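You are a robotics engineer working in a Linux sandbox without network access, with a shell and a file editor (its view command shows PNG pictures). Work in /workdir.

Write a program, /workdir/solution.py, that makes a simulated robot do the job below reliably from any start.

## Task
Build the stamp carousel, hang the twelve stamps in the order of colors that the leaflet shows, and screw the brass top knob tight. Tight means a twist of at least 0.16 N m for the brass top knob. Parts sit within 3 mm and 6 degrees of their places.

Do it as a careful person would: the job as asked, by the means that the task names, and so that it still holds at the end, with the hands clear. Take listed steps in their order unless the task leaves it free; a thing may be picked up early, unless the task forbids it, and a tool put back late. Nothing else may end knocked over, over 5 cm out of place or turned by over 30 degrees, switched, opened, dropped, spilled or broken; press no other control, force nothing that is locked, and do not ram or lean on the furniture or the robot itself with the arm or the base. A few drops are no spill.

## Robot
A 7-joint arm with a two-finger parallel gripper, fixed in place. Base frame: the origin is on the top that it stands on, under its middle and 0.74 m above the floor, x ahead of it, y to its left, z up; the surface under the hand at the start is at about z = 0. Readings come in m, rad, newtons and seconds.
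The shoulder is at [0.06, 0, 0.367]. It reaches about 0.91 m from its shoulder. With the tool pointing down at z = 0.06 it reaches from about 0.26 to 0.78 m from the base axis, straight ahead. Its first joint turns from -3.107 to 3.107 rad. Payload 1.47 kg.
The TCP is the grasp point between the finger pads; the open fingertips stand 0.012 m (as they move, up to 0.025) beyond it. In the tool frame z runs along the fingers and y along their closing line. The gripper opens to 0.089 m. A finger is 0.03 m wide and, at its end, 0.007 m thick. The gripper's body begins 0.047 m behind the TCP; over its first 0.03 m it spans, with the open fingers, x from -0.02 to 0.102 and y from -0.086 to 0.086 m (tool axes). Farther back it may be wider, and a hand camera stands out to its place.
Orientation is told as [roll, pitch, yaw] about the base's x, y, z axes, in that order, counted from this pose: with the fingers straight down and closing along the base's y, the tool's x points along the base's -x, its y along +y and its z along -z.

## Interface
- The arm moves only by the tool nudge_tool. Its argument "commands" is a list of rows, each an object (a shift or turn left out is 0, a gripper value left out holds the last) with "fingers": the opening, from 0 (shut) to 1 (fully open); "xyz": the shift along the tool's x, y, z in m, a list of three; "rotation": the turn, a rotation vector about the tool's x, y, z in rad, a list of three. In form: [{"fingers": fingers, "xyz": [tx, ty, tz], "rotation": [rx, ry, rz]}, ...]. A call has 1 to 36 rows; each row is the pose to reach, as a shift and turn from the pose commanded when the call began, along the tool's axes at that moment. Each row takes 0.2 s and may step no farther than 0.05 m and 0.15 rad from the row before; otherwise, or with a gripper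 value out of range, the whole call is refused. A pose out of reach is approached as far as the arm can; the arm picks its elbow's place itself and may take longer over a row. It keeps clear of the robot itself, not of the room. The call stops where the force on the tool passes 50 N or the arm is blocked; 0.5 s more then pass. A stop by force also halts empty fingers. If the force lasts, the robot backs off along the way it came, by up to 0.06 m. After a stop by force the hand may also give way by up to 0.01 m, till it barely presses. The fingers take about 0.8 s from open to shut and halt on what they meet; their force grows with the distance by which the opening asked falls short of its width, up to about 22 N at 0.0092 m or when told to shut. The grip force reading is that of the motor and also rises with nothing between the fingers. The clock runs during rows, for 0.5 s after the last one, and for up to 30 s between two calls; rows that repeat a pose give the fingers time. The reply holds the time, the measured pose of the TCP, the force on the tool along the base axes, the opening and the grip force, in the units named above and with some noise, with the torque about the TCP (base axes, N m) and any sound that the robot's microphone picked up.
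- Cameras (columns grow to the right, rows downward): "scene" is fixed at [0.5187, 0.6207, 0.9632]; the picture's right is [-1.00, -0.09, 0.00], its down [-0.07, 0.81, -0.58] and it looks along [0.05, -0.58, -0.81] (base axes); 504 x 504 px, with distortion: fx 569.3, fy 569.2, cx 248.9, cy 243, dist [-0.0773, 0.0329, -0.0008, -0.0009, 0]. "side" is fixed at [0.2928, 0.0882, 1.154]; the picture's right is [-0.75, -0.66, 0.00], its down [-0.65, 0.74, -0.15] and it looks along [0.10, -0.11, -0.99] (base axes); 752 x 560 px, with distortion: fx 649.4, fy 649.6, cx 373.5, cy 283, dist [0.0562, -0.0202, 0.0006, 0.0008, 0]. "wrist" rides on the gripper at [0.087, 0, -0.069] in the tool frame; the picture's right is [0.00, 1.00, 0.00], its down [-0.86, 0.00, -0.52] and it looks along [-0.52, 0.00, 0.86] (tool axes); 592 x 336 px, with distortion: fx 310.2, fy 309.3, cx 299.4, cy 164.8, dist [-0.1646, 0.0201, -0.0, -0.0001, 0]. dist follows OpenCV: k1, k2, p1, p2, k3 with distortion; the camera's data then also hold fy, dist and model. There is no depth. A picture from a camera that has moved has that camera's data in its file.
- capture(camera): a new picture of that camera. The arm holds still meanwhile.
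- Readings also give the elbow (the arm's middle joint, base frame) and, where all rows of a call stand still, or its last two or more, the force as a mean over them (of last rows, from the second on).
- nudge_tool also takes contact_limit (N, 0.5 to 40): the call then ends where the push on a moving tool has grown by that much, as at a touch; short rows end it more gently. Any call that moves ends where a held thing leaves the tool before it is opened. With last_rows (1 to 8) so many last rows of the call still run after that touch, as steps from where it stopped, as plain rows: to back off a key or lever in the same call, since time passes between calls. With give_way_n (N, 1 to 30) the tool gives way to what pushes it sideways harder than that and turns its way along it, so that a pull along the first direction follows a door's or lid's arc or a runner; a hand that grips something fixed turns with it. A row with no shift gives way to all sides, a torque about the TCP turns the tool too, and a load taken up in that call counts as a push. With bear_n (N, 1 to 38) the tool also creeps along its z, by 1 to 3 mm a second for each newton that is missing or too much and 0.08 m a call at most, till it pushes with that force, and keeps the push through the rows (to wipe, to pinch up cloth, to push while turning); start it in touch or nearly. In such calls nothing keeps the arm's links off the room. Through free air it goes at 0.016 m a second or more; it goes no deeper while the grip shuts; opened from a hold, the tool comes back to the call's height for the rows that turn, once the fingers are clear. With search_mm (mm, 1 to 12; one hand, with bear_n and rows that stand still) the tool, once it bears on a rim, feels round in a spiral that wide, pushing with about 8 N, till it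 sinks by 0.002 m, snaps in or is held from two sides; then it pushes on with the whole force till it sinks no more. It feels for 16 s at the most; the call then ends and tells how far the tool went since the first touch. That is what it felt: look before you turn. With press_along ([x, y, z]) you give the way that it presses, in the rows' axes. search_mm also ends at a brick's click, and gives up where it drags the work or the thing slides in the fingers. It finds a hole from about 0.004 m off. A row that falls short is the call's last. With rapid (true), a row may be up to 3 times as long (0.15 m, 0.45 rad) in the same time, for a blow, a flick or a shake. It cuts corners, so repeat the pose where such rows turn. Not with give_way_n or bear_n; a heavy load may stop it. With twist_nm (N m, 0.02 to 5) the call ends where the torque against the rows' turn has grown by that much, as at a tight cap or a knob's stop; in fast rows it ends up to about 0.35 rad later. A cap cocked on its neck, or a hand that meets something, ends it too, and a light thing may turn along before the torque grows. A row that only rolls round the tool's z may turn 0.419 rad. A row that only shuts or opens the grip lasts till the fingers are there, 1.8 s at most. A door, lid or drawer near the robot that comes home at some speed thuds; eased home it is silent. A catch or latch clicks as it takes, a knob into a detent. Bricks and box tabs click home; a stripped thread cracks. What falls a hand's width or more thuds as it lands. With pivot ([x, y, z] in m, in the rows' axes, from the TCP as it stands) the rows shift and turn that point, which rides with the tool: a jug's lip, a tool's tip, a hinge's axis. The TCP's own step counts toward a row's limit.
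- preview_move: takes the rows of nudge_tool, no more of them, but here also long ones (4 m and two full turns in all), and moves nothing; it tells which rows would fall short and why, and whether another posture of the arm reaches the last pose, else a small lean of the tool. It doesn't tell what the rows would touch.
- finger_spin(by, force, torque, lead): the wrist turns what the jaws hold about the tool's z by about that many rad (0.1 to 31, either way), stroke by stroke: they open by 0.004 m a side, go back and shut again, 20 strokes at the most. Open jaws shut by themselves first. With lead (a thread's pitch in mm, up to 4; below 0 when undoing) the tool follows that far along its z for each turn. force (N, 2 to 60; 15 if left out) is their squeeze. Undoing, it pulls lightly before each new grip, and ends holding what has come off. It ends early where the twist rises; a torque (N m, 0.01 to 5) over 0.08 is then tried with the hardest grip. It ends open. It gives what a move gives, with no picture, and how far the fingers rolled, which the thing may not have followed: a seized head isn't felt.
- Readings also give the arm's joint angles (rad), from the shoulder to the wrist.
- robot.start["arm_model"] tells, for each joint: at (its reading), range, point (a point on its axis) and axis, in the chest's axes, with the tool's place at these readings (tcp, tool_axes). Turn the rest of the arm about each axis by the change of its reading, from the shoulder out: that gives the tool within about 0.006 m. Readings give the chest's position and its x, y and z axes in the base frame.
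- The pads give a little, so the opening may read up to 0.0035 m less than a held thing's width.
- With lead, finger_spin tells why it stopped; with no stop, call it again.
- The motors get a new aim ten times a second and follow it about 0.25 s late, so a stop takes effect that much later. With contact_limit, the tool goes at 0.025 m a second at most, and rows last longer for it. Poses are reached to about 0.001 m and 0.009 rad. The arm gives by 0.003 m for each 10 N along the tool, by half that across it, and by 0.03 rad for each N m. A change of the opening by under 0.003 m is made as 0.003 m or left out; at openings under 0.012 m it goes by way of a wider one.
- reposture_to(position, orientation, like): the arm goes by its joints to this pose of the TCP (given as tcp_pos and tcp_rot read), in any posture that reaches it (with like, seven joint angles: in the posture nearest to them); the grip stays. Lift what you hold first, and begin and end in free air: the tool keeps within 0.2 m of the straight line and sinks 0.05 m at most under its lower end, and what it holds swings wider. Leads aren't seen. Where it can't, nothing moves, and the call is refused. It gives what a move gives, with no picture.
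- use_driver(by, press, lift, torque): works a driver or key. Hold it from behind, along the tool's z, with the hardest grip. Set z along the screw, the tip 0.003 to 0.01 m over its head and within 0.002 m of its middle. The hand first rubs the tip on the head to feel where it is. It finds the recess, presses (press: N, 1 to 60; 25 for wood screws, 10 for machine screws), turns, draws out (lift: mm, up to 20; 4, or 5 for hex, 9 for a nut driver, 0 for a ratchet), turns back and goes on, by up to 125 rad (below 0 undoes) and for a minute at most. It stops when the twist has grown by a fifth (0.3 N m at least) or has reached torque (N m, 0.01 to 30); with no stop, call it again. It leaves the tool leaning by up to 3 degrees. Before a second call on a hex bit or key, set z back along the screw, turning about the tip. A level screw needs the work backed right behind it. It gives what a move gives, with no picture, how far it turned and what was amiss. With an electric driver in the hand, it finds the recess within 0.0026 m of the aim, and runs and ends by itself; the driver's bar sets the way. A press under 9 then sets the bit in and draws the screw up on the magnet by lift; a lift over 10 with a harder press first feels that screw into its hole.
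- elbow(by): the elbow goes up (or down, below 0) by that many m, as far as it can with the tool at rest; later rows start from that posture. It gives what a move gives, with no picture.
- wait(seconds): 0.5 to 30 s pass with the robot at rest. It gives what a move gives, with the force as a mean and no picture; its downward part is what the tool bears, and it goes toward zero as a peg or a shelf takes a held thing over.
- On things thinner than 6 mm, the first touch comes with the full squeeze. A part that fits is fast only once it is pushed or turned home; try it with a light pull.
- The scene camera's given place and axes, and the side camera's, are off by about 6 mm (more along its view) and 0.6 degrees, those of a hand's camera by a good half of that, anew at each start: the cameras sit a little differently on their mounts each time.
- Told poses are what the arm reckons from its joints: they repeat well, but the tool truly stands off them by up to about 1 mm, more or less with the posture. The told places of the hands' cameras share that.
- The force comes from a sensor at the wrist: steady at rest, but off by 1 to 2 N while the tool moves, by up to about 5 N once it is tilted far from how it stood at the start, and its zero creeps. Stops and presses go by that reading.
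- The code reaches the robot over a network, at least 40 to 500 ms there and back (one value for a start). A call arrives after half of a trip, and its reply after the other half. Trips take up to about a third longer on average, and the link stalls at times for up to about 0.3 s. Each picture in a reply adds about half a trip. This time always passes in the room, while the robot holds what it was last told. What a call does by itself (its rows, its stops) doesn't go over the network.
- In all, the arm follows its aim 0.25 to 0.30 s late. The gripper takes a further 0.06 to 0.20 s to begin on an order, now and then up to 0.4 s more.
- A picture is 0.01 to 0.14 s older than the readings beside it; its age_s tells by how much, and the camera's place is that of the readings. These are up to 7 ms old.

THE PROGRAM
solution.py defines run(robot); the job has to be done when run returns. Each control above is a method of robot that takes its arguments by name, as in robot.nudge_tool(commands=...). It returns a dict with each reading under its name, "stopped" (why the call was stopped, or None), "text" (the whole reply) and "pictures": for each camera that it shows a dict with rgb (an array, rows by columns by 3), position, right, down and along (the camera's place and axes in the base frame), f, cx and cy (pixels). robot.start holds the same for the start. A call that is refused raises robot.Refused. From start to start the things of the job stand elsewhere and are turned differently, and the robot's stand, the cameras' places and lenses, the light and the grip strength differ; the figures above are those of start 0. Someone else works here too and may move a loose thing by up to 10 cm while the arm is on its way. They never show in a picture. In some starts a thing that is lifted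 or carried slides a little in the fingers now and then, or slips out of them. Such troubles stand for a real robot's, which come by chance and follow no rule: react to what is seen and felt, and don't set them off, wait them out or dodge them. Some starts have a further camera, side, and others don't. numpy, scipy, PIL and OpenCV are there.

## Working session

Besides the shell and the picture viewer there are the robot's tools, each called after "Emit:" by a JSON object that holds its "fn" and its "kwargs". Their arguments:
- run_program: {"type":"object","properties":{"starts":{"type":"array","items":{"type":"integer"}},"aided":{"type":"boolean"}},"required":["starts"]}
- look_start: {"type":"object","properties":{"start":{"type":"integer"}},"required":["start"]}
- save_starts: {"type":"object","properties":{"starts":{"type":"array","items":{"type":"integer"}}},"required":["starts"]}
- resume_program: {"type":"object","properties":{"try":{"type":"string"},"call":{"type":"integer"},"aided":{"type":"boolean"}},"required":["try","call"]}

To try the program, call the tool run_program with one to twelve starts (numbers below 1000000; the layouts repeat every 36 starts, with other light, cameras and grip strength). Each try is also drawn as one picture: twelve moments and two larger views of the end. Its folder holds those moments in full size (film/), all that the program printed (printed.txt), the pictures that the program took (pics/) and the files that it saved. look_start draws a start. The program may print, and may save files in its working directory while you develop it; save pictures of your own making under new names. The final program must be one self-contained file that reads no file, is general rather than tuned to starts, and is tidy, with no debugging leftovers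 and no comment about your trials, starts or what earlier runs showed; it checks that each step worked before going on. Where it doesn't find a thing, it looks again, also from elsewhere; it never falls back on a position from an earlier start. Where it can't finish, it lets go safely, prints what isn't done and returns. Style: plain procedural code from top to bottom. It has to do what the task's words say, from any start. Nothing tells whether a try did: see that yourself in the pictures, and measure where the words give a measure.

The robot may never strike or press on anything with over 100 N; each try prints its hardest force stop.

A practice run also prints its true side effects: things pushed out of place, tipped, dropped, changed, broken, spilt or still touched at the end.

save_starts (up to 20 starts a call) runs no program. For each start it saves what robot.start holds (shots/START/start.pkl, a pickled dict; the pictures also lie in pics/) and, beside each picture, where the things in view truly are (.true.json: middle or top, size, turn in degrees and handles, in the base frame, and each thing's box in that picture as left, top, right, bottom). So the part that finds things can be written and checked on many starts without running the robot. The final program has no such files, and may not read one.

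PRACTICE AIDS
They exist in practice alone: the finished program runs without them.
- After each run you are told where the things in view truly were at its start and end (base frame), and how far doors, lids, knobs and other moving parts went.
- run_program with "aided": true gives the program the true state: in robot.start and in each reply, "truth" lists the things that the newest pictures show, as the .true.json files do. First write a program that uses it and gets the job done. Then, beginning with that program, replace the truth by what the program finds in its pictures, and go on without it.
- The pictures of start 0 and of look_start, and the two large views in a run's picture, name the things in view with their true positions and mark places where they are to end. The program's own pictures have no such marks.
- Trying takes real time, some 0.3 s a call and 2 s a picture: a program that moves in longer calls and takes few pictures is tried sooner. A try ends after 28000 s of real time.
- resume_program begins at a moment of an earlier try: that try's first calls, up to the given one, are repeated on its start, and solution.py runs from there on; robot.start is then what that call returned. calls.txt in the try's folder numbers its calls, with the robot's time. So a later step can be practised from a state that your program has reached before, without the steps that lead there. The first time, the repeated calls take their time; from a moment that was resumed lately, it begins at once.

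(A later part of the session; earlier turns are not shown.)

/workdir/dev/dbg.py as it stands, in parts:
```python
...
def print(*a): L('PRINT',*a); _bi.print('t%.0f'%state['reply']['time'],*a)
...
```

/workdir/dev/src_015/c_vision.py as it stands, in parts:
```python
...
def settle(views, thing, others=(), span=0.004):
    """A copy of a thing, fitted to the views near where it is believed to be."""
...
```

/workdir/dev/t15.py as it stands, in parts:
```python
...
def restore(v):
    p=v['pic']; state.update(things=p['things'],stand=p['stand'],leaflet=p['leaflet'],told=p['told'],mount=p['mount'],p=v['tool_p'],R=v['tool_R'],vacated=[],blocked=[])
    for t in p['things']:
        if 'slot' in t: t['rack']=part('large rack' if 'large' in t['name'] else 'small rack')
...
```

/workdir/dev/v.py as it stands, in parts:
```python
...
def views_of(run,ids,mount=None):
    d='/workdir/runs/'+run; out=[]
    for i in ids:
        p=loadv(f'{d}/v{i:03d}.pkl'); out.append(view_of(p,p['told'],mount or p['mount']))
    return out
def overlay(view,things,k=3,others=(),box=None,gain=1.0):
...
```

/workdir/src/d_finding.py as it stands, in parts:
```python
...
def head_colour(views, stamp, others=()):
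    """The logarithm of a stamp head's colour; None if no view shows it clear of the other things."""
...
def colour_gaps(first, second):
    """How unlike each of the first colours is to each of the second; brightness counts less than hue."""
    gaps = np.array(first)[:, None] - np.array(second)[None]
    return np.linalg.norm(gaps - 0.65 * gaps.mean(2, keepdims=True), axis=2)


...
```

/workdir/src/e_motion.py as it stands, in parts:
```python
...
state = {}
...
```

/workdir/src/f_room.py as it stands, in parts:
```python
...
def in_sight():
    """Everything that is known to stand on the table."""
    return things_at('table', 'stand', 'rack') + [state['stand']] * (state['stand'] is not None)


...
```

```bash
cd /workdir; for d in runs/016_start*; do echo $d $(grep -c "put_down" $d/log.txt) pd, $(grep -c "take_hung" $d/log.txt) regrip, $(grep -c "> hunt" $d/log.txt) hunt, $(grep -c "> find_stand" $d/log.txt) fs, $(grep "knob seen" $d/log.txt | sed 's/.*seen://') $(grep -o "rolled: [0-9.]*" $d/log.txt | cut -c9-13 | tr '\n' ' ') minJ2 $(grep -o "q \[[^,]*, [^,]*" $d/log.txt | awk '{print $3}' | sort -n | head -1); done; grep -h "head seen" runs/016*/log.txt | sed 's/.*head seen: //; s/[][]//g' | awk '{print $1, $2*1000, $3*1000, $5, $6*1000}' | python -c "
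import sys,numpy as np; r=np.loadtxt(sys.stdin); print(len(r)); print(np.percentile(r,[0,5,50,95,100],axis=0).round(2))"
```

```text
runs/016_start45 0 pd, 6 regrip, 1 hunt, 0 fs, 0.7766 [-0.0003 -0.0006 0.2146] 14.99 14.99 7.278 minJ2 -0.7
runs/016_start50 0 pd, 0 regrip, 5 hunt, 0 fs, minJ2 -1.3
runs/016_start51 0 pd, 0 regrip, 1 hunt, 0 fs, 0.7673 [-0. 0.0003 0.2147] 14.99 14.99 8.029 minJ2 -0.6
runs/016_start52 0 pd, 0 regrip, 0 hunt, 0 fs, 0.8249 [-0.0003 -0.0002 0.215 ] 14.99 14.99 7.575 minJ2 -0.5
runs/016_start53 0 pd, 0 regrip, 1 hunt, 0 fs, 0.8290 [-0.0001 -0.0004 0.2152] 14.99 14.99 7.487 minJ2 -0.6
runs/016_start55 0 pd, 1 regrip, 2 hunt, 1 fs, 0.7634 [ 0. -0.0001 0.2153] 14.99 14.99 7.627 minJ2 -0.5
runs/016_start57 0 pd, 1 regrip, 0 hunt, 0 fs, 0.7414 [ 0.0002 -0.0001 0.2158] 14.99 14.99 7.557 minJ2 -0.5
runs/016_start58 0 pd, 0 regrip, 0 hunt, 0 fs, 0.8237 [0. 0.0001 0.2153] 14.99 14.99 7.924 minJ2 -0.6
runs/016_start59 0 pd, 0 regrip, 0 hunt, 0 fs, 0.7625 [-0.0004 -0.0002 0.2151] 14.99 14.99 7.889 minJ2 -0.5
runs/016_start61 0 pd, 0 regrip, 0 hunt, 1 fs, 0.7912 [-0.0005 -0.0001 0.2152] 14.99 14.99 7.592 minJ2 -0.5
runs/016_start62 0 pd, 5 regrip, 0 hunt, 0 fs, 0.7956 [-0.0002 -0.0001 0.2156] 14.99 14.99 7.749 minJ2 -1.0
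runs/016_start63 0 pd, 2 regrip, 0 hunt, 0 fs, 0.7974 [-0.0001 -0.0002 0.2155] 14.99 14.99 7.487 minJ2 -0.6
162
[[ 0.65 -1.2  -2.4   0.5  -6.9 ]
 [ 0.75 -0.69 -1.6   0.55 -6.31]
 [ 0.9   0.7  -0.3   0.81 -1.3 ]
 [ 0.95  2.1   0.59  0.97 -0.9 ]
 [ 0.97  2.9   1.2   0.99 -0.4 ]]
```

```bash
cd /workdir; for s in 45 51 53 55; do echo == $s; grep -n -B3 "> hunt" runs/016_start$s/log.txt | grep -v nudge | cut -c1-150; done; for s in 45 62 63 55 57; do echo == $s; grep -h "head seen\|take_hung\|> insert_stamp" runs/016_start$s/log.txt | sed -e "s/stamp for slot /st/g; s/ of the \(.\)[a-z]* rack/\1/g; s/@.*//; s/  */ /g; s/< inspect_slot head seen:/ /" | tr '\n' ' ' | sed 's/> insert_stamp/\n/g' | grep "take_hung" | cut -c1-700; done
```

```text
== 45
130-<<< plan_grasp {'cost': 0.198, 'yaw': -3.388, 'lean': 0.2, 'opening': 0.04, 'room': 0.014} part seen: 0.8092 [-0.0001  0.0003  0.    ]
132-   [77] picture v022 wrist 
133:>>> hunt stamp for slot 5 of the large rack@[ 0.1516 -0.1985  0.004 ]
== 51
257-   [145] repos0 t344 [0.3245, -0.2754, 0.1614] [-0.0, -0.2, -2.35] F [0.0, 0.7, 0.6] w 0.04 q [-1.0, 0.0, 0.3, 2.5, -0.4, 0.6, -1.2]
259-   [147] picture v034 wrist 
260:>>> hunt stamp for slot 8 of the large rack@[ 0.3129 -0.2864  0.004 ]
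== 53
300-<<< plan_grasp {'cost': 0.152, 'yaw': -2.365, 'lean': 0.2, 'opening': 0.04, 'room': 0.017} part seen: 0.8377 [ 0.0001 -0.0003 -0.    ]
302-   [165] picture v040 wrist 
303:>>> hunt stamp for slot 3 of the large rack@[ 0.3469 -0.078   0.004 ]
== 55
279-<<< plan_grasp {'cost': 0.017, 'yaw': -3.207, 'lean': 0.2, 'opening': 0.04, 'room': 0.017}
281-   [157] picture v040 wrist 
282:>>> hunt stamp for slot 8 of the large rack@[ 0.0657 -0.4221  0.004 ]
--
667-<<< plan_grasp {'cost': 0.585, 'yaw': -3.211, 'lean': -0.15, 'opening': 0.034, 'room': 0.034}
669-   [374] picture v095 wrist 
670:>>> hunt dish@[ 0.6424 -0.4533  0.004 ]
== 45
 st2s   0.7055 [ 0.0023 -0.0006 0. ] 0.6555 -0.0012   0.7545 [ 0.0019 -0.0008 0. ] 0.6774 -0.0012 > take_hung_stamp st2s   0.7514 [-0.0001 -0.0011 0. ] 0.6869 -0.0011   0.7482 [-0.0001 -0.0014 0. ] 0.6694 -0.0009 > take_hung_stamp st2s   0.7988 [ 0.0001 -0. 0. ] 0.6626 -0.0011   0.8529 [-0.0001 -0. 0. ] 0.6010 -0.0015 > take_hung_stamp st2s   0.7463 [-0.0008 -0.0004 0. ] 0.6120 -0.0011   0.7562 [-0.0007 -0.0002 0. ] 0.5505 -0.0010 > take_hung_stamp st2s   0.7385 [-0.0008 -0.0002 0. ] 0.5930 -0.0067   0.7688 [-0.0002 -0.0003 0. ] 0.6859 -0.0067 > take_hung_stamp st2s   0.7486 [ 0.0002 -0.0007 0. ] 0.6346 -0.0067   0.7643 [ 0.0003 -0.0006 0. ] 0.6698 -0.0012 > take_hung_stamp st2s   0.7964 [-0
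== 62
 st2s   0.7585 [ 0.0007 -0.0018 0. ] 0.6532 -0.0065   0.7747 [ 0.0012 -0.0014 0. ] 0.6875 -0.0017 > take_hung_stamp st2s   0.7950 [-0.0002 -0.0008 0. ] 0.6660 -0.0014   0.7677 [-0.0003 -0.0011 0. ] 0.6770 -0.0015 > take_hung_stamp st2s   0.7652 [ 0.0002 -0.0006 0. ] 0.6316 -0.0013   0.8190 [ 0.0003 -0.0007 0. ] 0.5663 -0.0014 > take_hung_stamp st2s   0.7886 [-0.0003 -0.0004 0. ] 0.6143 -0.0066   0.7783 [-0.0005 -0.0006 0. ] 0.5665 -0.0014 > take_hung_stamp st2s   0.8080 [ 0.0002 -0.0005 0. ] 0.6891 -0.0014   0.8191 [ 0.0001 -0.0006 0. ] 0.6598 -0.0065 > take_hung_stamp st2s   0.8259 [-0.0003 -0.0002 0. ] 0.6196 -0.0068 
== 63
 st1s   0.9518 [ 0.0008 -0.0004 0. ] 0.7858 -0.0016   0.7532 [-0.0009 -0.0001 0. ] 0.7343 -0.0011 > take_hung_stamp st2s   0.8148 [-0.0002 -0.0023 0. ] 0.6806 -0.0013   0.8516 [ 0.0002 -0.0024 0. ] 0.8056 -0.0014 > take_hung_stamp st2s   0.8253 [-0.0002 -0.0018 0. ] 0.7295 -0.0013 
== 55
 st1s   0.8360 [0.001 0.0001 0. ] 0.6516 -0.0012   0.8445 [ 0.001 -0.0004 0. ] 0.6395 -0.0011 > take_hung_stamp st1s   0.8216 [0.0006 0.0003 0. ] 0.5632 -0.0015 
== 57
 st2s   0.7588 [ 0.0011 -0.0015 0. ] 0.5440 -0.0013   0.7856 [ 0.001 -0.0016 0. ] 0.6409 -0.0068 > take_hung_stamp st2s   0.7695 [ 0.0007 -0.0015 0. ] 0.6169 -0.0069 
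```

```bash
cd /workdir; cat > dev/t33.py <<'E'
from t15 import *
ims=[]
for s,i,name in ((45,22,'slot 5 of the l'),(51,34,'slot 8 of the l'),(53,40,'slot 3 of the l'),(55,40,'slot 8 of the l'),(55,95,'dish')):
    v=views_of('016_start%d'%s,(i,))[0]; restore(v); t=[t for t in state['things'] if name in t['name']][0]
    f=settle([v],t,in_sight(),0.012); c=head_colour([v],f) if t['kind']=='stamp' else None
    print(s,f['match'],f['p']-t['p'],None if c is None else (colour_gaps([c],[t['colour']])[0,0],np.exp(c)-12,np.exp(t['colour'])-12))
    ims.append(overlay(v,[f],1,in_sight())[40:380,130:630])
ims.append(ims[0]*0); cv2.imwrite('view/a.png',np.vstack([np.hstack(ims[:3]),np.hstack(ims[3:])])[...,::-1])
E
cd dev; python t33.py; cd ..; for s in 45 51 53 55; do grep -A14 "> hunt" runs/016_start$s/log.txt | grep "hunt\|plan_grasp [sd]" | cut -c1-110; done
```

```text
45 0.13454643 [ 0.0105 -0.0111  0.    ] (np.float64(0.9596140522902284), array([109.,  98.,  76.]), array([ 34.5, 107.5, 107.5]))
51 0.3680946 [0.0077 0.0106 0.    ] (np.float64(0.2962527469654086), array([166., 145., 116.]), array([219. , 138.5, 164.5]))
53 0.08255552 [ 0.0009 -0.0009  0.    ] (np.float64(0.7540584257173505), array([152., 124.,  93.]), array([188.5, 146. ,  38. ]))
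55 0.49967584 [-0.      0.0001  0.    ] (np.float64(0.1438592247724608), array([174.,  94., 105.]), array([213. , 122. , 138.5]))
55 0.36248463 [ 0.0036 -0.0011  0.    ] None
>>> hunt stamp for slot 5 of the large rack@[ 0.1516 -0.1985  0.004 ]
>>> plan_grasp stamp for slot 5 of the large rack@[ 0.1416 -0.17    0.004 ]
>>> hunt stamp for slot 8 of the large rack@[ 0.3129 -0.2864  0.004 ]
>>> plan_grasp stamp for slot 8 of the large rack@[ 0.32  -0.256  0.004]
>>> hunt stamp for slot 3 of the large rack@[ 0.3469 -0.078   0.004 ]
>>> plan_grasp stamp for slot 3 of the large rack@[0.3282 0.0012 0.004 ]
>>> hunt stamp for slot 8 of the large rack@[ 0.0657 -0.4221  0.004 ]
>>> hunt dish@[ 0.6424 -0.4533  0.004 ]
>>> plan_grasp dish@[ 0.643  -0.4541  0.004 ]
```

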